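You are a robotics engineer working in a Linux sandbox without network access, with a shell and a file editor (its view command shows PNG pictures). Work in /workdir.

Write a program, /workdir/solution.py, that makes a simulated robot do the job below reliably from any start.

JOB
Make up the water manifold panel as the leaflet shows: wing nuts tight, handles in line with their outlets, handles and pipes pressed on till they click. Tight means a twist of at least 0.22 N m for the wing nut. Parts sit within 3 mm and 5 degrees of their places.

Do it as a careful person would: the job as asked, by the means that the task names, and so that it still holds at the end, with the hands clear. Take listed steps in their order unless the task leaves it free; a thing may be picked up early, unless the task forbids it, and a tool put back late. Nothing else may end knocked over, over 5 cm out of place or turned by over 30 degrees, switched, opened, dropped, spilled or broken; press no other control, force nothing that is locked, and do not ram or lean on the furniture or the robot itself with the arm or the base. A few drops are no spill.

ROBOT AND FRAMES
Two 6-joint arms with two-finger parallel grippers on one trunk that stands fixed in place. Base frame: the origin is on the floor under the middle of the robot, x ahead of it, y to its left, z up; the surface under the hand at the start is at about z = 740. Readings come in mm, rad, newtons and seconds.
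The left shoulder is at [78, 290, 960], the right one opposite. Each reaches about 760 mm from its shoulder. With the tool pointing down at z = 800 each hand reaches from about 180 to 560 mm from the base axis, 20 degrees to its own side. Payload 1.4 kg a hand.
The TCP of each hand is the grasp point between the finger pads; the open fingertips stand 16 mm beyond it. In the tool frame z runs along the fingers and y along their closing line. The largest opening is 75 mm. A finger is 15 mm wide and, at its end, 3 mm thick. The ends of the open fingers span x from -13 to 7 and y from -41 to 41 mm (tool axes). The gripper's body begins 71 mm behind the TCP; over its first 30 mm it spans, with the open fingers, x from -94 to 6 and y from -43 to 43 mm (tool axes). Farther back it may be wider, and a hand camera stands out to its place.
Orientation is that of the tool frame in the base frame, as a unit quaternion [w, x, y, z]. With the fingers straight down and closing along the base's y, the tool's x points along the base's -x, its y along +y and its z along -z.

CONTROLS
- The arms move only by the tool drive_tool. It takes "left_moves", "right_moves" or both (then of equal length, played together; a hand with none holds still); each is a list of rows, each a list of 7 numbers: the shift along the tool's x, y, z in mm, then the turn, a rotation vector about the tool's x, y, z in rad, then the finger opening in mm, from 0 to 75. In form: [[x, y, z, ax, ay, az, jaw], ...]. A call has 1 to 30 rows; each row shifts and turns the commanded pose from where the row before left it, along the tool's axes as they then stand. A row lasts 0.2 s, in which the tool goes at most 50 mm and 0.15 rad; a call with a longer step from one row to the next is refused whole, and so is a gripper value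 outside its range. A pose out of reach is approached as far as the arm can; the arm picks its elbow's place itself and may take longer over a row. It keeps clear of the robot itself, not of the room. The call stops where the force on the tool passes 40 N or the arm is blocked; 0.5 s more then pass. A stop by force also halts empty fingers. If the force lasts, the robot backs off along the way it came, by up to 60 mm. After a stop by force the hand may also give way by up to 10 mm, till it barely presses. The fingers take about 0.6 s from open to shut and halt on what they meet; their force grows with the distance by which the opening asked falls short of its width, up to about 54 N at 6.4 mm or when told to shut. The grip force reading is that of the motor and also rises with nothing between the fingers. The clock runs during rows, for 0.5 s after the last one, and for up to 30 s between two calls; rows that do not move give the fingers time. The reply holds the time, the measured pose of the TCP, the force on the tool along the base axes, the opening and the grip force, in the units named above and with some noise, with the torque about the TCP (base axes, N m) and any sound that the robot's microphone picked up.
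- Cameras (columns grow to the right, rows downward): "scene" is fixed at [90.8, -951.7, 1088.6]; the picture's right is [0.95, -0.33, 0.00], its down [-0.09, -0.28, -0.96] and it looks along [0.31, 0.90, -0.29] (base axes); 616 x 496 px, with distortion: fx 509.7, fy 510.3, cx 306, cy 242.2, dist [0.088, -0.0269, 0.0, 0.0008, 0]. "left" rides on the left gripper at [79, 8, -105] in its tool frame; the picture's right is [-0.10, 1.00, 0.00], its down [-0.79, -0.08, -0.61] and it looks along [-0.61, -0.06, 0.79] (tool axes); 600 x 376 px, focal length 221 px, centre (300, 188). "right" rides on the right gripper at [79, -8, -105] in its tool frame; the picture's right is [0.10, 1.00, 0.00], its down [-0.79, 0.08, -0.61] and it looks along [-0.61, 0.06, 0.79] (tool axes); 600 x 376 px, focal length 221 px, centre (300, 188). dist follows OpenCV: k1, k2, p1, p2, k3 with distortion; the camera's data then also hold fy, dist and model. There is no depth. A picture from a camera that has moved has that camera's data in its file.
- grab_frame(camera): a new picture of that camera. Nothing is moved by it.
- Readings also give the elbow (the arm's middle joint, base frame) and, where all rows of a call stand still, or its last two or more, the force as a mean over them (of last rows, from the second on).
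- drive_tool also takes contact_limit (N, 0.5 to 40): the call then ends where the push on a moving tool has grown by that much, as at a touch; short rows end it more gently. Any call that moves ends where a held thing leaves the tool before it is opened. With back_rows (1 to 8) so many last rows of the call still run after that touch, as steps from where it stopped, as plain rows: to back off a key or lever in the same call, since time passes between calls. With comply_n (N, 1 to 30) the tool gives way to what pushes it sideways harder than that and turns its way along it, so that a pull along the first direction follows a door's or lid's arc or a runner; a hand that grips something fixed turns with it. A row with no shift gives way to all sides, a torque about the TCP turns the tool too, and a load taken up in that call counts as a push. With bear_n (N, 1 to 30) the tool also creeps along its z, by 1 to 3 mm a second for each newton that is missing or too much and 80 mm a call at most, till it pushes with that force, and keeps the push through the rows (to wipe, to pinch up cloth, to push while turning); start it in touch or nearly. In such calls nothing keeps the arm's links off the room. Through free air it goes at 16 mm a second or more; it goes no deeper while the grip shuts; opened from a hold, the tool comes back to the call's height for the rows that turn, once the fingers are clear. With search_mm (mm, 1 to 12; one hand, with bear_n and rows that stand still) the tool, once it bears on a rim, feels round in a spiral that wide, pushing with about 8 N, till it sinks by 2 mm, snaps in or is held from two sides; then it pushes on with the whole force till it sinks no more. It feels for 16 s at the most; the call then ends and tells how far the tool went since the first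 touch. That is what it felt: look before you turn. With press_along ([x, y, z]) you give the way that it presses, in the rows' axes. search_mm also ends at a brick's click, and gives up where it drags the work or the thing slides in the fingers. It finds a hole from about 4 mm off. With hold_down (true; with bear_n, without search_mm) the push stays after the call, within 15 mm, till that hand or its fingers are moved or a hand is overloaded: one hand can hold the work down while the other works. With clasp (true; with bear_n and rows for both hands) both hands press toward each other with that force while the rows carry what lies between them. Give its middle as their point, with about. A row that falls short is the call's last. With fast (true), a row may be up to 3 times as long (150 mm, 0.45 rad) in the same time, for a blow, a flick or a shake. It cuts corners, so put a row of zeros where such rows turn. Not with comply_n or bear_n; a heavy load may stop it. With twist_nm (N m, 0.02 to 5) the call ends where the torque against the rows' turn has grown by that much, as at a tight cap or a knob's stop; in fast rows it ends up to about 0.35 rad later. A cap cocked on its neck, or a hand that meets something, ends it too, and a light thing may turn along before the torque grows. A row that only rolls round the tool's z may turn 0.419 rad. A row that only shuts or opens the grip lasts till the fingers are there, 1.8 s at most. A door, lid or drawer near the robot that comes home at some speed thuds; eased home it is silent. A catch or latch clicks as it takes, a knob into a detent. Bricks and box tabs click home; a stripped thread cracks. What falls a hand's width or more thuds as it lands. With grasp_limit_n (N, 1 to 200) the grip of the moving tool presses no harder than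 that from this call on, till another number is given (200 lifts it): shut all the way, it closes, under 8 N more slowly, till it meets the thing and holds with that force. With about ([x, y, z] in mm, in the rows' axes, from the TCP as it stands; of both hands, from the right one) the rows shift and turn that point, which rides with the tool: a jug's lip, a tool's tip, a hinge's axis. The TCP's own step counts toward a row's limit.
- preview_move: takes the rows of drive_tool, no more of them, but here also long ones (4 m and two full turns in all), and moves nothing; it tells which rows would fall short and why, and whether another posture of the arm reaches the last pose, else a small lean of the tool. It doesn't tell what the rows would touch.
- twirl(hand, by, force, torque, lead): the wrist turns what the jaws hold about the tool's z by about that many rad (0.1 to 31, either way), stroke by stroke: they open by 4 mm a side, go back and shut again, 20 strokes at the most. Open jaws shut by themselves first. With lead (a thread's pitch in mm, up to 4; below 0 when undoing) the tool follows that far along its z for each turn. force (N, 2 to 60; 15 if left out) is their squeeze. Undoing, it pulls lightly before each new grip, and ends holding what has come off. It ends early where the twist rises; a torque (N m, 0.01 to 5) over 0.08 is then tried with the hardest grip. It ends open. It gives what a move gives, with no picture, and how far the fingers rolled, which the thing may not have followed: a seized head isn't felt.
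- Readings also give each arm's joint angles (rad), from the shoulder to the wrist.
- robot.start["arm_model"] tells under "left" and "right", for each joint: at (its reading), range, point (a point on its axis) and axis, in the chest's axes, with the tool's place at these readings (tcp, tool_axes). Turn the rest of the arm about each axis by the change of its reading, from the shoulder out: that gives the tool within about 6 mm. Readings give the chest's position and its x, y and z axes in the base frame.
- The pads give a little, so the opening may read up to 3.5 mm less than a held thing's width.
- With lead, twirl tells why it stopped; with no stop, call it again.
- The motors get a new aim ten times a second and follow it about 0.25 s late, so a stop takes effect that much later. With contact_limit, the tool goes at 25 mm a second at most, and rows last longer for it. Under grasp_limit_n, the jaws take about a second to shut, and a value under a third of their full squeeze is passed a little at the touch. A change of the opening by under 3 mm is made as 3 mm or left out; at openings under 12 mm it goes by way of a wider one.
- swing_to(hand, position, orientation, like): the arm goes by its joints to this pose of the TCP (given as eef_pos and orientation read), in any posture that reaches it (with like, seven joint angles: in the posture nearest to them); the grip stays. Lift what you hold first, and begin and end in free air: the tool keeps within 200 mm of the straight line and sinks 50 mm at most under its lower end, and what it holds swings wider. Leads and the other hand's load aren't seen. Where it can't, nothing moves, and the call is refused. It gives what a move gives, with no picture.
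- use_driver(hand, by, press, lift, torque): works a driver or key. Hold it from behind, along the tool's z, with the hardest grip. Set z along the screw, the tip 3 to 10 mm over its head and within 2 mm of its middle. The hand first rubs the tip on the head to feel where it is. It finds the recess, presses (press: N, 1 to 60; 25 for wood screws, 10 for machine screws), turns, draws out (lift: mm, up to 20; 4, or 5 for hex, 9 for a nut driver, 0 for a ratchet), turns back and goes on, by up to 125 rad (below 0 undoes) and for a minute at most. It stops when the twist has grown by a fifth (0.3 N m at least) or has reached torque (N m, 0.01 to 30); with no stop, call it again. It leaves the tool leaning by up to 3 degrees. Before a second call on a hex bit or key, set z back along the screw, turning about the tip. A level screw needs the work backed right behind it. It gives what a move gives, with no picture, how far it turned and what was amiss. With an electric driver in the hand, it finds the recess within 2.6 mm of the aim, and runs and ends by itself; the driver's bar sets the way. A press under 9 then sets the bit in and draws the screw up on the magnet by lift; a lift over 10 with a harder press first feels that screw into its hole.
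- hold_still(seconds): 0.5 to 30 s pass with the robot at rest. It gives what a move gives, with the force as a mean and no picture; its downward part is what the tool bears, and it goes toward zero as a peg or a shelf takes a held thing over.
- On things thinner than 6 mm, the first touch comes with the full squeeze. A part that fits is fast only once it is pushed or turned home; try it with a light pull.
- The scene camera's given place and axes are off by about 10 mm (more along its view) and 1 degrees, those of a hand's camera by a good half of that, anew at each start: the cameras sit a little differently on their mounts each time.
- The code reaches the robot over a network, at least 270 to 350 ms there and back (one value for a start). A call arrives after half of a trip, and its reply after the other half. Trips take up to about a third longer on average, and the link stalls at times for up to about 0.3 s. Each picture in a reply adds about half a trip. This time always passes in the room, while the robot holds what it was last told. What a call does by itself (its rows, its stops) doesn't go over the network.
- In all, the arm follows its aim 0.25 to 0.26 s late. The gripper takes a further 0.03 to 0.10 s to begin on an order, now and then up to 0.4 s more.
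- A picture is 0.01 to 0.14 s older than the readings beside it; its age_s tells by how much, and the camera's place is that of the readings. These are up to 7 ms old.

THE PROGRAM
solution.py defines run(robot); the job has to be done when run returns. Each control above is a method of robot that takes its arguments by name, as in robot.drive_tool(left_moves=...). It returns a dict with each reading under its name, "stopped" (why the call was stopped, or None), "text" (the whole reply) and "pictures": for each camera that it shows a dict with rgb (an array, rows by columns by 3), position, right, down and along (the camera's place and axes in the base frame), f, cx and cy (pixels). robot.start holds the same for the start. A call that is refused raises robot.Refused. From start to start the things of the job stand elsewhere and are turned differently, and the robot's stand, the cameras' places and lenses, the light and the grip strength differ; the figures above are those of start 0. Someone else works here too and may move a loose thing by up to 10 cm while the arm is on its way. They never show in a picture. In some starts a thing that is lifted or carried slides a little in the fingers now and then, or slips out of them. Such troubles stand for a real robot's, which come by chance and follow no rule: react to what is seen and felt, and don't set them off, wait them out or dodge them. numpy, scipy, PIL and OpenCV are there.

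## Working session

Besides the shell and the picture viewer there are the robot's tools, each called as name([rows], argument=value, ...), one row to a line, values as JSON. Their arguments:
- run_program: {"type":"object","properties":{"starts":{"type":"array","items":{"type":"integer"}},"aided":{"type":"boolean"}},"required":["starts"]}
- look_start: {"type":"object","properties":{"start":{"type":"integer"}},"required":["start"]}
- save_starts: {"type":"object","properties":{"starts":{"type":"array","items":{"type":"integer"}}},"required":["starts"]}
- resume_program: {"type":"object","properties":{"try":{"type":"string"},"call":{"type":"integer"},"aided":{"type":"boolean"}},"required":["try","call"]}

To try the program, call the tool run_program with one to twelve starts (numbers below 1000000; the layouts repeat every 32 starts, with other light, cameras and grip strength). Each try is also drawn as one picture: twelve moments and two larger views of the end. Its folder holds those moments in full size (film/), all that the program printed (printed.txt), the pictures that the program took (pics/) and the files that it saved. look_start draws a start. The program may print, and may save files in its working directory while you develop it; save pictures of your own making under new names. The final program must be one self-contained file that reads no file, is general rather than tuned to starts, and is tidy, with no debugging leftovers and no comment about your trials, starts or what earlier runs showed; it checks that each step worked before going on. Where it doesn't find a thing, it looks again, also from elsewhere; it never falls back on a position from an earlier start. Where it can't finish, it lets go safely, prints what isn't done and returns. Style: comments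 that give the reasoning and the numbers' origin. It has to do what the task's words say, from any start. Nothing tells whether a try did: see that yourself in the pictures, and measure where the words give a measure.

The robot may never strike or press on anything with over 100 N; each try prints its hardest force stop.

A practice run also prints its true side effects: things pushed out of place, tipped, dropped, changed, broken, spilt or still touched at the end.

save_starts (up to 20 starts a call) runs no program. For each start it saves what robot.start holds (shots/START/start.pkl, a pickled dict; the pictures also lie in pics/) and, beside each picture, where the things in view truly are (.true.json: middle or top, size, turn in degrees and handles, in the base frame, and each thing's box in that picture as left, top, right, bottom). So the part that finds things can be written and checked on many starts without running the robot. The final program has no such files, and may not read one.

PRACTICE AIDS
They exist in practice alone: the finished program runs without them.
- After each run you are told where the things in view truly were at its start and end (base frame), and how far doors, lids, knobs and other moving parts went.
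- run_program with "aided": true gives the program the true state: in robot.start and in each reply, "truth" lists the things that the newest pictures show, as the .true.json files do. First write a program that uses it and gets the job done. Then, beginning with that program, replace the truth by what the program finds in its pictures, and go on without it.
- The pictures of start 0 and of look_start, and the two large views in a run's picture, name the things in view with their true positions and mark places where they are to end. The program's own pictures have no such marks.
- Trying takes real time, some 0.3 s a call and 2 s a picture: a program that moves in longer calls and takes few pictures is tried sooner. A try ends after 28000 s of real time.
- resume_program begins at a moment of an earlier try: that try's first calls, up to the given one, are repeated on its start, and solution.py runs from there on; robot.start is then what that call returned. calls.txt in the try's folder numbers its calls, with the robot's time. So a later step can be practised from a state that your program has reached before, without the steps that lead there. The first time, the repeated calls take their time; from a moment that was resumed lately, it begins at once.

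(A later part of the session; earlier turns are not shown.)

```bash
cd /workdir && cat src/head.py src/kin.py src/solid.py src/shapes.py
```

```text
import cv2
import numpy as np
from scipy.linalg import block_diag
from scipy.ndimage import gaussian_filter1d
from scipy.spatial.transform import Rotation as Rot


def unit(v):
    v = np.asarray(v, float)
    return v / np.linalg.norm(v, axis=-1, keepdims=True)


def rot(v):
    return Rot.from_rotvec(np.asarray(v, float)).as_matrix()


def rotvec(R):
    return Rot.from_matrix(R).as_rotvec()


def pose(R=None, p=(0, 0, 0)):
    T = np.eye(4)
    if R is not None:
        T[:3, :3] = R
    T[:3, 3] = p
    return T


def inv(T):
    return pose(T[:3, :3].T, -T[:3, :3].T @ T[:3, 3])


def read_pose(r, hand):
    w, x, y, z = r[hand + '_orientation']
    return pose(Rot.from_quat([x, y, z, w]).as_matrix(), r[hand + '_eef_pos'])


DOWN = np.diag([-1., 1, -1])
UP = np.array([0., 0, 1])


def spin(axis, angle):
    """Rotation matrices about one unit axis (Rodrigues), for any shape of angles."""
    K = np.cross(np.eye(3), axis)
    a = np.asarray(angle, float)[..., None, None]
    return np.eye(3) + np.sin(a) * K + (1 - np.cos(a)) * (K @ K)


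class Chain:
    """One arm's nominal kinematics, from robot.start['arm_model']."""
    REAL = [0, 1, 3, 4, 5, 6]   # the model's third joint has no range

    def __init__(self, start, hand):
        m = start['arm_model'][hand]
        chest = np.array(start['chest position'], float)
        self.at = np.array(m['at'])[self.REAL]
        self.lo, self.hi = np.array(m['range'])[self.REAL].T
        self.point = np.array(m['point'])[self.REAL] + chest
        self.axis = unit(np.array(m['axis'])[self.REAL])
        self.home = pose(Rot.from_matrix(np.array(m['tool_axes']).T).as_matrix(), m['tcp'] + chest)
        P, A = self.point, self.axis
        wrist = P[5] + A[5] * ((P[4] - P[5]) @ A[5])
        self.wrist = (inv(self.home) @ np.append(wrist, 1))[:3]
        self.links = np.linalg.norm([P[2] - P[1], P[3] - P[2], wrist - P[3]], axis=1)
        self.shoulder = np.linalg.norm((P[1] - P[0])[:2]), P[1, 2]
        radial = np.cross(A[1], UP)
        self.sense = np.sign([A[0, 2], 1, 1, 1, A[4] @ radial, A[5] @ self.home[:3, 2]])
        self.zero = self.at - self.sense * self._angles(self.home)[0]

    def frames(self, q):
        """The motion of each link from the model's posture, for joint angles (..., 6)."""
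        q = np.asarray(q, float)
        T, out = np.eye(4), []
        for j in range(6):
            S = np.zeros(q.shape[:-1] + (4, 4))
            S[..., :3, :3] = R = spin(self.axis[j], q[..., j] - self.at[j])
            S[..., :3, 3] = self.point[j] - R @ self.point[j]
            S[..., 3, 3] = 1
            T = T @ S
            out.append(T)
        return out

    def fk(self, q):
        return self.frames(q)[-1] @ self.home

    def _angles(self, T):
        R, p = T[..., :3, :3], T[..., :3, 3]
        w = p + R @ self.wrist - self.point[0] * [1, 1, 0]
        az = np.arctan2(w[..., 1], w[..., 0])
        out = np.stack([np.cos(az), np.sin(az), 0 * az], -1)
        side = np.cross(UP, out)
        sx, sy, sz = np.moveaxis(np.einsum('...i,...ij->...j', side, R), -1, 0)
        pitch = np.pi - np.arctan2((R[..., 2] * out).sum(-1), -R[..., 2, 2])
        a, b, c = self.links
        r = np.hypot(w[..., 0], w[..., 1]) - self.shoulder[0] - c * np.sin(pitch)
        h = w[..., 2] - self.shoulder[1] - c * np.cos(pitch)
        span = np.hypot(r, h)
        bend = np.arccos(np.clip((span ** 2 - a * a - b * b) / (2 * a * b), -1, 1))
        lift = np.arctan2(r, h) - np.arctan2(b * np.sin(bend), a + b * np.cos(bend))
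        q = [az, lift, bend, pitch - lift - bend, np.arcsin(np.clip(sz, -1, 1)), np.arctan2(sx, sy)]
        return np.stack(q, -1), a + b - span

    def ik(self, T):
        """Joint angles for tool poses (..., 4, 4), and the room left to the nearest limit in rad.

        The stretched elbow counts as a limit, at 100 mm of spare reach to the radian."""
        q, spare = self._angles(T)
        q = self.zero + self.sense * q
        return q, np.minimum(np.minimum(q - self.lo, self.hi - q).min(-1), spare / 100)


# ---------------------------------------------------------------- solids

NONE, RED, BLUE, WOOD, MAT, GREY, STEEL, BRASS, BLACK, HOLE, HAND = range(11)


def carry(T, points):
    return points @ np.swapaxes(T[..., :3, :3], -1, -2) + T[..., None, :3, 3]


class Solid:
    """A convex solid between two rings of corners."""
    SPACING = 1.5   # mm between edge samples: about two pixels at the fingertips

    def __init__(self, stuff, lower, upper):
        self.stuff = stuff
        a, b = np.array(lower, float), np.array(upper, float)
        self.corners = np.vstack([a, b])
        n = len(a)
        a2, b2 = np.roll(a, -1, 0), np.roll(b, -1, 0)
        normals = unit(np.vstack([np.cross(b2 - a, b - a2), np.cross(a, a2).sum(0), np.cross(b, b2).sum(0)]))
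        on_face = np.vstack([a, a[0], b[0]])
        self.normals = normals * np.sign(((on_face - self.corners.mean(0)) * normals).sum(1))[:, None]
        self.offsets = (self.normals * on_face).sum(1)
        edges = []
        for i in range(n):
            for p, q, other in ((a[i], a2[i], n), (b[i], b2[i], n + 1), (a[i], b[i], (i - 1) % n)):
                length = np.linalg.norm(q - p)
                count = int(np.ceil(min(length / self.SPACING, 8 + length / 6) - 0.37)) or 1
                for t in (np.arange(count) + 0.5) / count:
                    edges.append([p + t * (q - p), (q - p) / count, self.normals[i], self.normals[other]])
        self.edges = np.array(edges)


def prism(stuff, axis, outline, low, high, taper=1.0):
    """An outline in the plane of the two other axes, drawn out along one axis."""
    outline = np.array(outline, float)
    top = outline.mean(0) + (outline - outline.mean(0)) * taper
    return Solid(stuff, np.insert(outline, axis, low, 1), np.insert(top, axis, high, 1))


def box(stuff, x0, x1, y0, y1, z0, z1):
    return prism(stuff, 2, [(x0, y0), (x1, y0), (x1, y1), (x0, y1)], z0, z1)


def rod(stuff, axis, middle, radius, low, high, taper=1.0, sides=20, phase=0.0):
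    a = (np.arange(sides) + phase) * 2 * np.pi / sides
    return prism(stuff, axis, middle + radius * np.c_[np.cos(a), np.sin(a)], low, high, taper)


class Shape:
    """Solids that move together."""

    def __init__(self, solids):
        self.solids = solids
        self.stuff = np.array([s.stuff for s in solids])
        most = max(len(s.offsets) for s in solids)
        self.normals = np.array([np.resize(s.normals, (most, 3)) for s in solids])
        self.offsets = np.array([np.resize(s.offsets, most) for s in solids])
        self.bounds = np.array([[s.corners.min(0), s.corners.max(0)] for s in solids])
        self.corners = np.vstack([s.corners for s in solids])
        self.middle = (self.corners.min(0) + self.corners.max(0)) / 2
        self.radius = np.linalg.norm(self.corners - self.middle, axis=1).max()
        self.edges = np.vstack([s.edges for s in solids])
        self.owner = np.concatenate([[i] * len(s.edges) for i, s in enumerate(solids)])
        self.sharp = (self.edges[:, 2] * self.edges[:, 3]).sum(1) < 0.8

    def outline(self, eye):
        """The edge samples that can show from the eye: silhouettes and sharp creases."""
        facing = np.einsum('nij,nj->ni', self.edges[:, 2:], eye - self.edges[:, 0]) > 0
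        return np.nonzero((facing[:, 0] != facing[:, 1]) | (facing[:, 0] & self.sharp))[0]

    def cast(self, eye, rays):
        """Distance, stuff and normal where each unit ray first meets the shape."""
        depth, stuff, normal = np.full(len(rays), np.inf), np.zeros(len(rays), int), np.zeros_like(rays)
        to = self.middle - eye
        near = np.nonzero(to @ to - (rays @ to) ** 2 < self.radius ** 2)[0]
        slab = (self.bounds - eye).astype('f4').transpose(1, 2, 0)[..., None] / (rays[near].T[:, None] + 1e-9).astype('f4')
        k, r = np.nonzero(np.minimum(*slab).max(0) <= np.maximum(*slab).min(0))
        r = near[r]
        slope = np.einsum('nij,nj->ni', self.normals[k], rays[r]) + 1e-12
        t = (self.offsets - self.normals @ eye)[k] / slope
        entry = np.where(slope < 0, t, 0)
        face, entry = entry.argmax(1), entry.max(1)
        hit = np.nonzero((entry > 0) & (entry <= np.where(slope > 0, t, np.inf).min(1)))[0]
        hit = hit[np.argsort(-entry[hit])]   # the nearest is written last
        depth[r[hit]], stuff[r[hit]], normal[r[hit]] = entry[hit], self.stuff[k[hit]], self.normals[k[hit], face[hit]]
        return depth, stuff, normal


# ---------------------------------------------------------------- the parts
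# All sizes are the parts' own, in mm, measured in close pictures of them.

BENCH_Z = 740            # the surface under the hands, from the job's sheet
MAT_Z = BENCH_Z + 14     # the tray's mat
BOARD_Z = MAT_Z + 18     # the top of the panel's board
SEAT_X, SEAT_Z = 30, 25  # a seated manifold's axis, from the middle of the board's top
STUD_Y, STUD_TOP, BAR_Z = 92, 66, 40
BRANCHES = (-50, 0, 50)  # along the manifold
STEM_X, STEM_FOOT, STEM_TOP = 37, 14.4, 25.7   # from the manifold's axis
SOCKET_X, SOCKET_TOP = 78, 32
PIPE_LENGTH = 90
RACK = [(x, 346) for x in (5, 65, 125)]   # the pipes' blocks, from the tray's middle, on either side


def panel_shape():
    """x points to the hot strip, y to the lettering; the origin is the middle of the board's top."""
    parts = [box(WOOD, -130, 130, -135, 135, -18, 0),
             box(RED, 95.4, 121, -75, 75, 0, 5.7), box(BLUE, -121, -95.4, -75, 75, 0, 5.7)]
    for s in (1, -1):
        ys = s * 84.2, s * 100.1
        parts += [box(GREY, -56, 56, *ys, 0, 10), box(GREY, -12, 12, s * 101, s * 107, 0, 47.5),
                  prism(GREY, 1, [(-14.2, 10), (14.2, 10), (14.2, 25), (12.5, 29), (-12.5, 29), (-14.2, 25)], *ys),
                  rod(STEEL, 2, (0, s * STUD_Y), 2.9, 29, STUD_TOP, sides=12)]
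        parts += [prism(GREY, 1, [(k * 46, 10), (k * 56, 10), (k * 56, 28.8), (k * 48, 28.8), (k * 46, 25)], *ys)
                  for k in (1, -1)]
    return Shape(parts)


def manifold_shape(colour):
    """In the panel's axes when seated; the origin is the middle of the body's axis."""
    side = 1 if colour == RED else -1
    parts = [rod(colour, 1, (0, 0), 15.2, -103.7, 103.7),
             rod(colour, 1, (0, 0), 18.9, 77, 82.4), rod(colour, 1, (0, 0), 18.9, -82.4, -77),
             rod(BRASS, 1, (0, 0), 13.3, 103.7, 122, sides=6, phase=0.5),
             rod(BRASS, 1, (0, 0), 12.6, -109.5, -103.7, sides=6, phase=0.5)]
    for y in BRANCHES:
        stem, socket = (side * STEM_X, y), (side * SOCKET_X, y)
        parts += [rod(colour, 0, (y, 0), 10.15, 0, socket[0]),
                  rod(colour, 2, socket, 12.1, -18.6, 11), rod(BRASS, 2, socket, 12.1, 11, SOCKET_TOP),
                  rod(HOLE, 2, socket, 8.8, SOCKET_TOP - 1, SOCKET_TOP + 0.05),
                  rod(BRASS, 2, stem, 9.2, 8, STEM_FOOT), rod(STEEL, 2, stem, 3.6, STEM_FOOT, STEM_TOP, sides=12)]
    return Shape(parts)


def handle_shape(colour):
    """The blades lie along x; the origin is the mouth of the hub's hole."""
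    blade = [(-18.7, 4.6), (18.7, 4.6), (19.7, 5.6), (19.7, 15.3), (18.7, 16.3), (-18.7, 16.3), (-19.7, 15.3), (-19.7, 5.6)]
    return Shape([rod(colour, 2, (0, 0), 8, 0, 17.6), prism(colour, 1, blade, -4.6, 4.6),
                  rod(HOLE, 2, (0, 0), 4.4, -0.05, 1, sides=12)])


def nut_shape():
    """The wings lie along x; the origin is the middle of the hub's underside."""
    wing = np.array([(6.6, 2.4), (12.1, 4.1), (18.9, 12), (17.9, 19.9), (12.1, 19.9), (6, 10.8)])
    return Shape([rod(STEEL, 2, (0, 0), 7.2, 0, 11, taper=0.9)] + [prism(STEEL, 1, wing * [k, 1], -1.2, 1.2) for k in (1, -1)])


def bar_shape():
    return Shape([box(BLACK, -52, 52, -8, 8, 0, 11.7), rod(HOLE, 2, (0, 0), 4, 11, 11.75, sides=12)])


def pipe_shape(colour):
    return Shape([rod(colour, 2, (0, 0), 8, 0, PIPE_LENGTH), rod(HOLE, 2, (0, 0), 6, PIPE_LENGTH - 1, PIPE_LENGTH + 0.05)])


def tray_shape():
    """The mat with its two end rims and the blocks that hold the pipes."""
    parts = [box(MAT, -164.5, 164.5, -394, 394, -1.5, 0), box(WOOD, -165, 165, -401, 401, -14, -1.5)]
    for s in (1, -1):
        parts.append(box(WOOD, -165, 165, s * 393.8, s * 401, -1.5, 14))
        parts += [box(WOOD, x - 18, x + 18, s * y - 18, s * y + 18, 0, 20) for x, y in RACK]
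    return Shape(parts)


# A finger's sections: z, then its x from and to and its y from and to, y counted from the pad.
FINGER = np.array([[15.5, 0, 7, 0, 2.5], [10, -13, 7, 0, 4], [-12, -30, 7, 0, 10], [-40, -55, 7, 1.5, 21], [-62, -92, 7, 3, 32]])


def finger_shape(side):
    rings = [[(x, side * y, z) for x, y in ((x0, y0), (x1, y0), (x1, y1), (x0, y1))] for z, x0, x1, y0, y1 in FINGER]
    return Shape([Solid(HAND, a, b) for a, b in zip(rings, rings[1:])])


def palm_shape():
    """The gripper's body and wrist, a little generous: it only hides things."""
    return Shape([box(HAND, -96, 12, -48, 48, -104, -60), box(HAND, -95, -5, -40, 40, -200, -104)])
```

```bash
cd /workdir && cat src/world.py src/find.py
```

```text
# ---------------------------------------------------------------- where things are

def adjoint(T):
    """Turns a small motion (turn, shift) in T's own axes into one about the base's origin."""
    A = np.zeros((6, 6))
    A[:3, :3] = A[3:, 3:] = T[:3, :3]
    A[3:, :3] = np.cross(np.eye(3), T[:3, 3]) @ T[:3, :3]
    return A


def nudge(step):
    return pose(rot(step[:3]), step[3:])


def spread(up, yaw, tilt, level, height):
    """The covariance of a pose, from its deviations about and along an axis and across it."""
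    along = np.outer(up, up)
    across = np.eye(3) - along
    return block_diag(yaw ** 2 * along + tilt ** 2 * across, height ** 2 * along + level ** 2 * across)


class Thing:
    """A rigid body whose pose is kept relative to its carrier: the room, another thing or a hand."""

    def __init__(self, world, name, shape, size=6):
        self.world, self.name, self.shape = world, name, shape
        self.local, self.carrier = None, None
        self.slot = world.allot(self, size)

    @property
    def T(self):
        return self.local if self.carrier is None else self.carrier.T @ self.local

    def shift(self, step):
        if len(step) and self.local is not None:
            self.local = self.local @ nudge(step)

    def jacobian(self):
        J = np.zeros((6, len(self.world.P))) if self.carrier is None else self.carrier.jacobian()
        if self.slot.stop > self.slot.start:
            J[:, self.slot] = adjoint(self.T)
        return J

    def put(self, T, cov, carrier=None):
        """Starts the estimate afresh at this pose in the base frame."""
        self.carrier, self.local = carrier, T if carrier is None else inv(carrier.T) @ T
        P = self.world.P
        P[self.slot] = P[:, self.slot] = 0
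        P[self.slot, self.slot] = cov

    def loosen(self, cov):
        self.world.P[self.slot, self.slot] += cov


class Limb:
    """An arm as it truly stands: the readings, corrected by what its pictures have shown.

    The errors are the base's pose, each joint's zero and give under weight, a passing
    error in each joint that fades as the arm moves on, and the camera's seat."""
    BASE, ZERO, GIVE, PLAY, MOUNT = (slice(i, i + 6) for i in range(0, 30, 6))
    USUAL = np.r_[0, -0.015, 0, 0, 0, 0, np.zeros(6), 0, 0.001, 0.001, 0.008, 0.015, 0.005, np.zeros(12)]
    SIGMA = np.r_[[0.015] * 3, [6] * 3, [0.03] * 6, 0, 0.001, 0.002, 0.008, 0.01, 0.01,
                  0.0015, 0.0015, 0.0015, 0.003, 0.003, 0.003, [0.008] * 3, [4] * 3]
    MASSES = 1.5, 1.0, 0.5, 0.4, 0.7   # kg, upper arm to gripper, as is usual for such an arm

    def __init__(self, world, start, hand):
        self.world, self.hand = world, hand
        self.chain = Chain(start, hand)
        self.mount = inv(self.chain.home) @ camera_pose(start['pictures'][hand])
        self.slot = world.allot(self, 30)
        self.error = self.USUAL.copy()
        world.P[self.slot, self.slot] = np.diag(self.SIGMA ** 2)
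        self.q = self.q_seen = self.chain.at.copy()
        self.load, self._T, self.balance = 0.0, None, np.ones(3, "f4")
        self.fingers = [Thing(world, 'finger', finger_shape(side), 0) for side in (1, -1)]
        self.palm = Thing(world, 'palm', palm_shape(), 0)
        for part in self.fingers + [self.palm]:
            part.carrier, part.local = self, np.eye(4)
        self.set(self.q, start[hand + '_opening'])

    def set(self, q, opening=None):
        self.q, self._T = np.array(q), None
        if opening is not None:
            self.opening = opening
            for side, finger in zip((1, -1), self.fingers):
                finger.local = pose(None, [0, side * max(opening, 0) / 2, 0])

    def shift(self, step):
        self.error, self._T = self.error + step, None

    def _joints(self, q):
        F = np.array(self.chain.frames(q))
        points = np.einsum('jab,jb->ja', F[:, :3, :3], self.chain.point) + F[:, :3, 3]
        return points, np.einsum('jab,jb->ja', F[:, :3, :3], self.chain.axis), F[-1] @ self.chain.home

    def _torques(self, q):
        """What gravity puts on each joint, in N m."""
        p, axes, T = self._joints(q)
        centres = np.array([(p[1] + p[2]) / 2, (p[2] + p[3]) / 2, p[4], p[5], carry(T, np.array([[-40, 0, -95]]))[0], T[:3, 3]])
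        weight = np.array([*self.MASSES, self.load])[:, None] * -9.81e-3 * UP
        return np.array([np.cross(centres[max(j - 1, 0):] - p[j], weight[max(j - 1, 0):]).sum(0) @ axes[j] for j in range(6)])

    def _bend(self, q):
        return self.error[self.ZERO] + self.error[self.PLAY] + self.error[self.GIVE] * self._torques(q)

    def _base(self):
        foot = pose(None, self.chain.point[0])
        return foot @ nudge(self.error[self.BASE]) @ inv(foot)

    def true(self, q):
        return self._base() @ self.chain.fk(q + self._bend(q))

    def reading(self, T):
        """The joint readings at which the tool truly has this pose."""
        true = self.chain.ik(inv(self._base()) @ T)[0]
        return true - self._bend(true - self._bend(true))

    def room(self, T):
        """How far from the joints' limits these true poses are, in rad."""
        true, _ = self.chain.ik(inv(self._base()) @ T)
        q = true - self._bend(self.q)
        limits = np.minimum(q - self.chain.lo, self.chain.hi - q).min(-1)
        return np.minimum(limits, q[..., 2] - self.chain.zero[2] - 0.2)   # 0.2 rad short of a straight elbow

    @property
    def T(self):
        if self._T is None:
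            self._T = self.true(self.q)
        return self._T

    @property
    def lens(self):
        return self.mount @ nudge(self.error[self.MOUNT])

    @property
    def camera(self):
        return self.T @ self.lens

    def jacobian(self, camera=False):
        p, axes, _ = self._joints(self.q + self._bend(self.q))
        joints = adjoint(self._base()) @ np.hstack([axes, np.cross(p, axes)]).T
        J = np.zeros((6, len(self.world.P)))
        J[:, self.slot] = np.hstack([adjoint(self._base() @ pose(None, self.chain.point[0])), joints,
                                     joints * self._torques(self.q), joints, adjoint(self.camera) * camera])
        return J

    def age(self):
        """Lets the passing error fade by the way that the arm has gone since the last picture."""
        keep = 0.95 * np.exp(-np.linalg.norm(self.q - self.q_seen) / 0.5)
        self.q_seen = self.q.copy()
        play = slice(self.slot.start + self.PLAY.start, self.slot.start + self.PLAY.stop)
        P = self.world.P
        P[play] *= keep
        P[:, play] *= keep
        P[play, play] += (1 - keep ** 2) * np.diag(self.SIGMA[self.PLAY] ** 2)
        self.error[self.PLAY] *= keep
        self._T = None


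def camera_pose(picture):
    axes = np.array([picture['right'], picture['down'], picture['along']]).T
    return pose(Rot.from_matrix(axes).as_matrix(), picture['position'])


# The tint of each stuff (red against green, yellow against blue) and how far it strays.
TINTS = {RED: (0.35, 0.23, 0.13, 0.13), BLUE: (-0.09, -0.28, 0.06, 0.11), WOOD: (0.08, 0.17, 0.04, 0.055),
         MAT: (-0.01, 0.035, 0.03, 0.05), GREY: (0.02, 0.045, 0.035, 0.05), STEEL: (0.03, 0.05, 0.06, 0.09),
         BRASS: (0.12, 0.32, 0.09, 0.12), BLACK: (0.015, 0.04, 0.04, 0.055), HAND: (0.015, 0.03, 0.04, 0.055)}


def tint(rgb):
    r, g, b = np.moveaxis(np.asarray(rgb, 'f4'), -1, 0)
    total = r + g + b + 12   # the 12 calms the grain in the darkest pixels
    return np.stack([(r - g) / total, (r + g - 2 * b) / total / 3 ** 0.5], -1)


class View:
    """One picture of a hand's camera."""

    def __init__(self, limb, picture):
        self.limb, self.rgb = limb, np.ascontiguousarray(picture['rgb'][..., :3])
        self.f = picture['f']
        self.centre = np.array([picture['cx'], picture['cy']]) - 0.5   # pixel centres lie on whole numbers
        self.size = np.array(self.rgb.shape[1::-1])
        self.q = limb.chain.ik(camera_pose(picture) @ inv(limb.mount))[0]
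        self.opening, self.camera = limb.opening, None
        self.floats = self.rgb.astype('f4')

    def project(self, p):
        return p[..., :2] / np.maximum(p[..., 2:], 1) * self.f + self.centre

    def rays(self, uv):
        return unit(np.concatenate([(uv - self.centre) / self.f, np.ones(uv.shape[:-1] + (1,))], -1))

    def inside(self, uv, margin=2):
        return ((uv >= margin) & (uv <= self.size - 1 - margin)).all(-1)


def cast(things, eye, rays):
    """Distance, stuff, normal and index of the thing that each ray meets first."""
    depth, stuff = np.full(len(rays), np.inf), np.zeros(len(rays), int)
    normal, which = np.zeros_like(rays), np.full(len(rays), -1)
    for k, thing in enumerate(things):
        T = thing.T
        d, s, n = thing.shape.cast((eye - T[:3, 3]) @ T[:3, :3], rays @ T[:3, :3])
        first = d < depth
        depth[first], stuff[first], normal[first], which[first] = d[first], s[first], n[first] @ T[:3, :3].T, k
    return depth, stuff, normal, which


class Edges:
    """The things' edges as a camera should see them, and the edges near them in its picture."""

    def __init__(self, view, things, hiding, reach):
        C = view.limb.camera
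        found = []
        for k, thing in enumerate(things):
            M = inv(C) @ thing.T
            e = thing.shape.edges[thing.shape.outline(inv(M)[:3, 3])]
            p = carry(M, e[:, 0])
            uv = view.project(p)
            run = view.project(p + e[:, 1] @ M[:3, :3].T) - uv
            found.append(np.c_[np.full(len(p), k), p, uv, run][(p[:, 2] > 25) & view.inside(uv, 3)])
        a = np.vstack(found)
        length = np.linalg.norm(a[:, 6:], axis=1) + 1e-9
        n = a[:, [7, 6]] * [1, -1] / length[:, None]
        uv = a[:, 4:6]
        rays = view.rays(np.vstack([uv, uv - 0.9 * n, uv + 0.9 * n])) @ C[:3, :3].T
        depth, stuff, normal, which = cast(things + hiding, C[:3, 3], rays)
        stuff, normal, which = stuff.reshape(3, -1), normal.reshape(3, -1, 3), which.reshape(3, -1)
        border = stuff[1] != stuff[2]
        crease = ~border & ((normal[1] * normal[2]).sum(1) < 0.5) & (stuff[1] != HAND)
        keep = (depth[:len(a)] > np.linalg.norm(a[:, 1:4], axis=1) - 0.5) & (border | crease)
        keep &= (which[1:] == a[:, 0]).any(0) & (which[1:] < len(things)).all(0)
        self.which, self.uv, self.n = a[keep, 0].astype(int), uv[keep], n[keep]
        self.stuff, self.border = stuff[1:, keep], border[keep]
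        # Neighbours closer than 2.5 pixels tell the same; creases are often rounded and count less.
        self.weight = np.minimum(length[keep] / 2.5, 1) * np.where(self.border, 1, 0.2)
        p = a[keep, 1:4]
        pull = np.c_[self.n, -(self.n * p[:, :2]).sum(1) / p[:, 2]] * view.f / p[:, 2:] @ C[:3, :3].T
        self.points = carry(C, p)
        self.J = np.c_[np.cross(self.points, pull), pull]   # pixels across the edge for a motion about the origin
        if len(p):
            self._search(view, reach)

    def _search(self, view, reach):
        t = np.arange(-np.ceil(reach) - 3, np.ceil(reach) + 3.1, 0.5)
        at = (self.uv[:, None] + self.n[:, None] * t[:, None]).astype('f4')
        line = cv2.remap(view.floats, at, None, cv2.INTER_CUBIC, borderMode=cv2.BORDER_REPLICATE).clip(0)
        slope = np.linalg.norm(gaussian_filter1d(line, 1.3, 1, order=1), axis=2) * 2
        smooth = gaussian_filter1d(line, 1.3, 1)
        tints = tint(smooth * view.limb.balance)
        left, mid, right = slope[:, 4:-6], slope[:, 5:-5], slope[:, 6:-4]
        self.offset = t[5:-5] + (0.25 * (left - right) / np.minimum(left + right - 2 * mid, -1e-3)).clip(-0.3, 0.3)
        # An edge counts by its contrast, and by how well the colours 2 pixels to either side suit the model.
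        faint = 2.5 + 0.025 * smooth[:, 5:-5].sum(2)
        self.score = ((mid >= left) & (mid > right)) * mid ** 2 / (mid ** 2 + faint ** 2)
        table = np.array([TINTS.get(s, (0, 0, 9, 9)) for s in range(HAND + 1)], 'f4')
        sides, usual = (tints[:, 1:-9], tints[:, 9:-1]), table[self.stuff][:, :, None]
        wanted = (usual[1] - usual[0])[..., :2] * (usual[..., 2:] < 1).all(0)
        size = (wanted ** 2).sum(2) + 1e-9
        for seen, own, toward in zip(sides, usual, (wanted, -wanted)):
            off = seen - own[..., :2]
            off -= toward * ((off * toward).sum(2) / size).clip(0, 0.35)[..., None]   # colour bleeds over an edge
            self.score *= (0.08 + np.exp(-0.5 * ((off / own[..., 2:]) ** 2).sum(2))).clip(0, 0.5) / 0.5
        share = ((sides[1] - sides[0]) * wanted).sum(2) / size
        self.score *= np.where(size > 0.01, (share * 3.5).clip(0.03, 1), 1)

    def pick(self, expected, width):
        """Each sample's best edge within about this width of where it is expected, and its score."""
        vote = self.score * np.exp(-0.5 * ((self.offset - expected[:, None]) / width[:, None]) ** 2)
        best = np.arange(len(vote)), vote.argmax(1)
        return self.offset[best], self.score[best]


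class World:
    """One Kalman filter over the errors of both arms and the poses of all things."""

    def __init__(self):
        self.P, self.members = np.zeros((0, 0)), []

    def allot(self, member, size):
        self.members.append(member)
        self.P = np.pad(self.P, (0, size))
        return slice(len(self.P) - size, len(self.P))

    def things(self):
        return [m for m in self.members if isinstance(m, Thing) and m.local is not None]

    def shift(self, step):
        for member in self.members:
            member.shift(step[member.slot])

    def _solve(self, H, b):
        used = np.nonzero(H.any(0))[0]
        gain = self.P[:, used] @ np.linalg.inv(np.eye(len(used)) + H[np.ix_(used, used)] @ self.P[np.ix_(used, used)])
        return gain @ b[used], gain @ H[np.ix_(used, used)] @ self.P[used]

    def measure(self, J, miss, sigma):
        """A plain update: rows J of the state miss what was measured by so much."""
        step, gained = self._solve(J.T @ J / sigma ** 2, J.T @ miss / sigma ** 2)
        self.shift(step)
        self.P -= (gained + gained.T) / 2

    def fit(self, view, things, rounds=3, widest=14):
        """Fits the things' edges to a picture; returns each one's matched share and edge length."""
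        limb = view.limb
        hiding = [t for t in self.things() if t not in things]
        total, gained, width, report = np.zeros(len(self.P)), 0 * self.P, widest, {}
        for _ in range(rounds):
            edges = Edges(view, things, hiding, max(1.5 * width, 3))
            if not len(edges.uv):
                break
            lens = limb.jacobian(camera=True)
            groups = [(things[k], edges.which == k, things[k].jacobian() - lens) for k in np.unique(edges.which)]
            doubt, expected = np.zeros((2, len(edges.uv)))
            for thing, rows, A in groups:
                doubt[rows] = ((edges.J[rows] @ (A @ self.P @ A.T)) * edges.J[rows]).sum(1)
            doubt, estimate = 1 + 2 * np.sqrt(doubt.clip(0)), total
            for _ in range(5):
                near = np.minimum(doubt, width)
                offset, score = edges.pick(expected, near)
                weight = edges.weight * score / (1 + (2 * (offset - expected) / near) ** 2) ** 2 / 0.5 ** 2
                weight *= edges.border | (near < 2)
                H, b = np.zeros_like(self.P), np.zeros(len(self.P))
                for thing, rows, A in groups:
                    JW = edges.J[rows].T * weight[rows]
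                    info = JW @ edges.J[rows]
                    soft = np.linalg.inv(np.eye(6) + info @ self._shared(edges.points[rows], view))
                    H += A.T @ soft @ info @ A
                    b += A.T @ soft @ JW @ offset[rows]
                estimate, gained = self._solve(H, b + H @ total)
                for thing, rows, A in groups:
                    expected[rows] = edges.J[rows] @ (A @ (estimate - total))
                width = max(width * 0.75, 1.2)
            self.shift(estimate - total)
            total = estimate
            offset, score = edges.pick(expected, np.ones(len(expected)))
            good = np.minimum(score * 2, 1) * (abs(offset - expected) < 1)
            report = {thing: (np.average(good[rows], weights=edges.weight[rows]), edges.weight[rows].sum() * 2.5)
                      for thing, rows, A in groups}
        self.P -= (gained + gained.T) / 2
        view.camera = limb.camera
        return report

    def even_out(self, view):
        """Sets the camera's white balance so that the mat has its usual tint."""
        uv = np.mgrid[10:view.size[0]:12, 5:view.size[1]:12].reshape(2, -1).T
        C = view.limb.camera
        mat = uv[cast(self.things(), C[:3, 3], view.rays(uv) @ C[:3, :3].T)[1] == MAT]
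        if len(mat) > 40:
            rgb = view.floats[mat[:, 1], mat[:, 0]] + 4
            gains = np.array([0.34, 0.35, 0.31]) / np.median(rgb / rgb.sum(1, keepdims=True), 0)
            view.limb.balance += 0.4 * (gains.clip(0.85, 1.15) - view.limb.balance).astype('f4')

    @staticmethod
    def _shared(points, view):
        """The error that all edges of a thing share in one picture (blur, light, my models): 0.25 pixel."""
        middle = points.mean(0)
        sight = middle - view.limb.camera[:3, 3]
        mm = 0.25 * np.linalg.norm(sight) / view.f
        size = points.std(0).sum() * 1.5 + 3
        A = adjoint(pose(None, middle))
        deep = max(mm * np.linalg.norm(sight) / size, mm)
        return A @ spread(unit(sight), 0.5 * mm / size, mm / size, mm, deep) @ A.T


# ---------------------------------------------------------------- finding things

def colour_mask(view, colour):
    a, b = np.moveaxis(tint(cv2.GaussianBlur(view.rgb, (0, 0), 0.7) * view.limb.balance), -1, 0)
    return (a > 0.17) & (a > 0.9 * b) if colour == RED else (b < -0.13) & (a < -0.02)


def blobs(mask, least):
    count, labels, stats, _ = cv2.connectedComponentsWithStats(mask.astype('u1'))
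    return [np.argwhere(labels == k)[:, ::-1].astype(float) for k in range(1, count) if stats[k, 4] >= least]


def ground(view, uv, z, C=None):
    """Where the pixels' rays meet a level plane."""
    C = view.limb.camera if C is None else C
    rays = view.rays(uv) @ C[:3, :3].T
    return C[:3, 3] + rays * (z - C[2, 3]) / np.minimum(rays[..., 2:], -0.05)


def find_strips(view):
    """The middles of the panel's hot and cold strips: two parallel 150 x 26 mm patches, 216 mm apart."""
    strips = {}
    for colour in (RED, BLUE):
        strips[colour] = []
        for uv in blobs(colour_mask(view, colour), 80):
            corners = cv2.boxPoints(cv2.minAreaRect(ground(view, uv, BOARD_Z + 4)[:, :2].astype('f4')))
            short, long = sorted([corners[1] - corners[0], corners[2] - corners[1]], key=np.linalg.norm)
            sizes = np.linalg.norm([long, short], axis=1)
            if 115 < sizes[0] < 200 and 15 < sizes[1] < 50 and view.inside(uv, 1).all():
                strips[colour].append((np.append(corners.mean(0), BOARD_Z + 4), np.append(unit(long), 0)))
    pairs = [(abs(np.linalg.norm(a - b) - 216) / 55 + abs(u @ unit(a - b)) / 0.3 + abs(v @ unit(a - b)) / 0.3, a, b)
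             for a, u in strips[RED] for b, v in strips[BLUE]]
    misfit, hot, cold = min(pairs, key=lambda pair: pair[0], default=(9, None, None))
    return (hot, cold) if misfit < 1.8 else None


def pin(world, view, thing, local, seen, sigma):
    """Draws points of a thing toward the lines of sight through where they seem to be."""
    limb = view.limb
    sights = unit(carry(inv(limb.camera), np.array(seen)))
    A, J, miss = thing.jacobian() - limb.jacobian(camera=True), [], []
    for p, sight in zip(carry(thing.T, np.array(local, float)), sights @ limb.camera[:3, :3].T):
        across = np.eye(3) - np.outer(sight, sight)
        J.append(np.c_[np.cross(p, across), across] @ A)
        miss.append(across @ (limb.camera[:3, 3] - p))
    world.measure(np.vstack(J), np.concatenate(miss), sigma)
```

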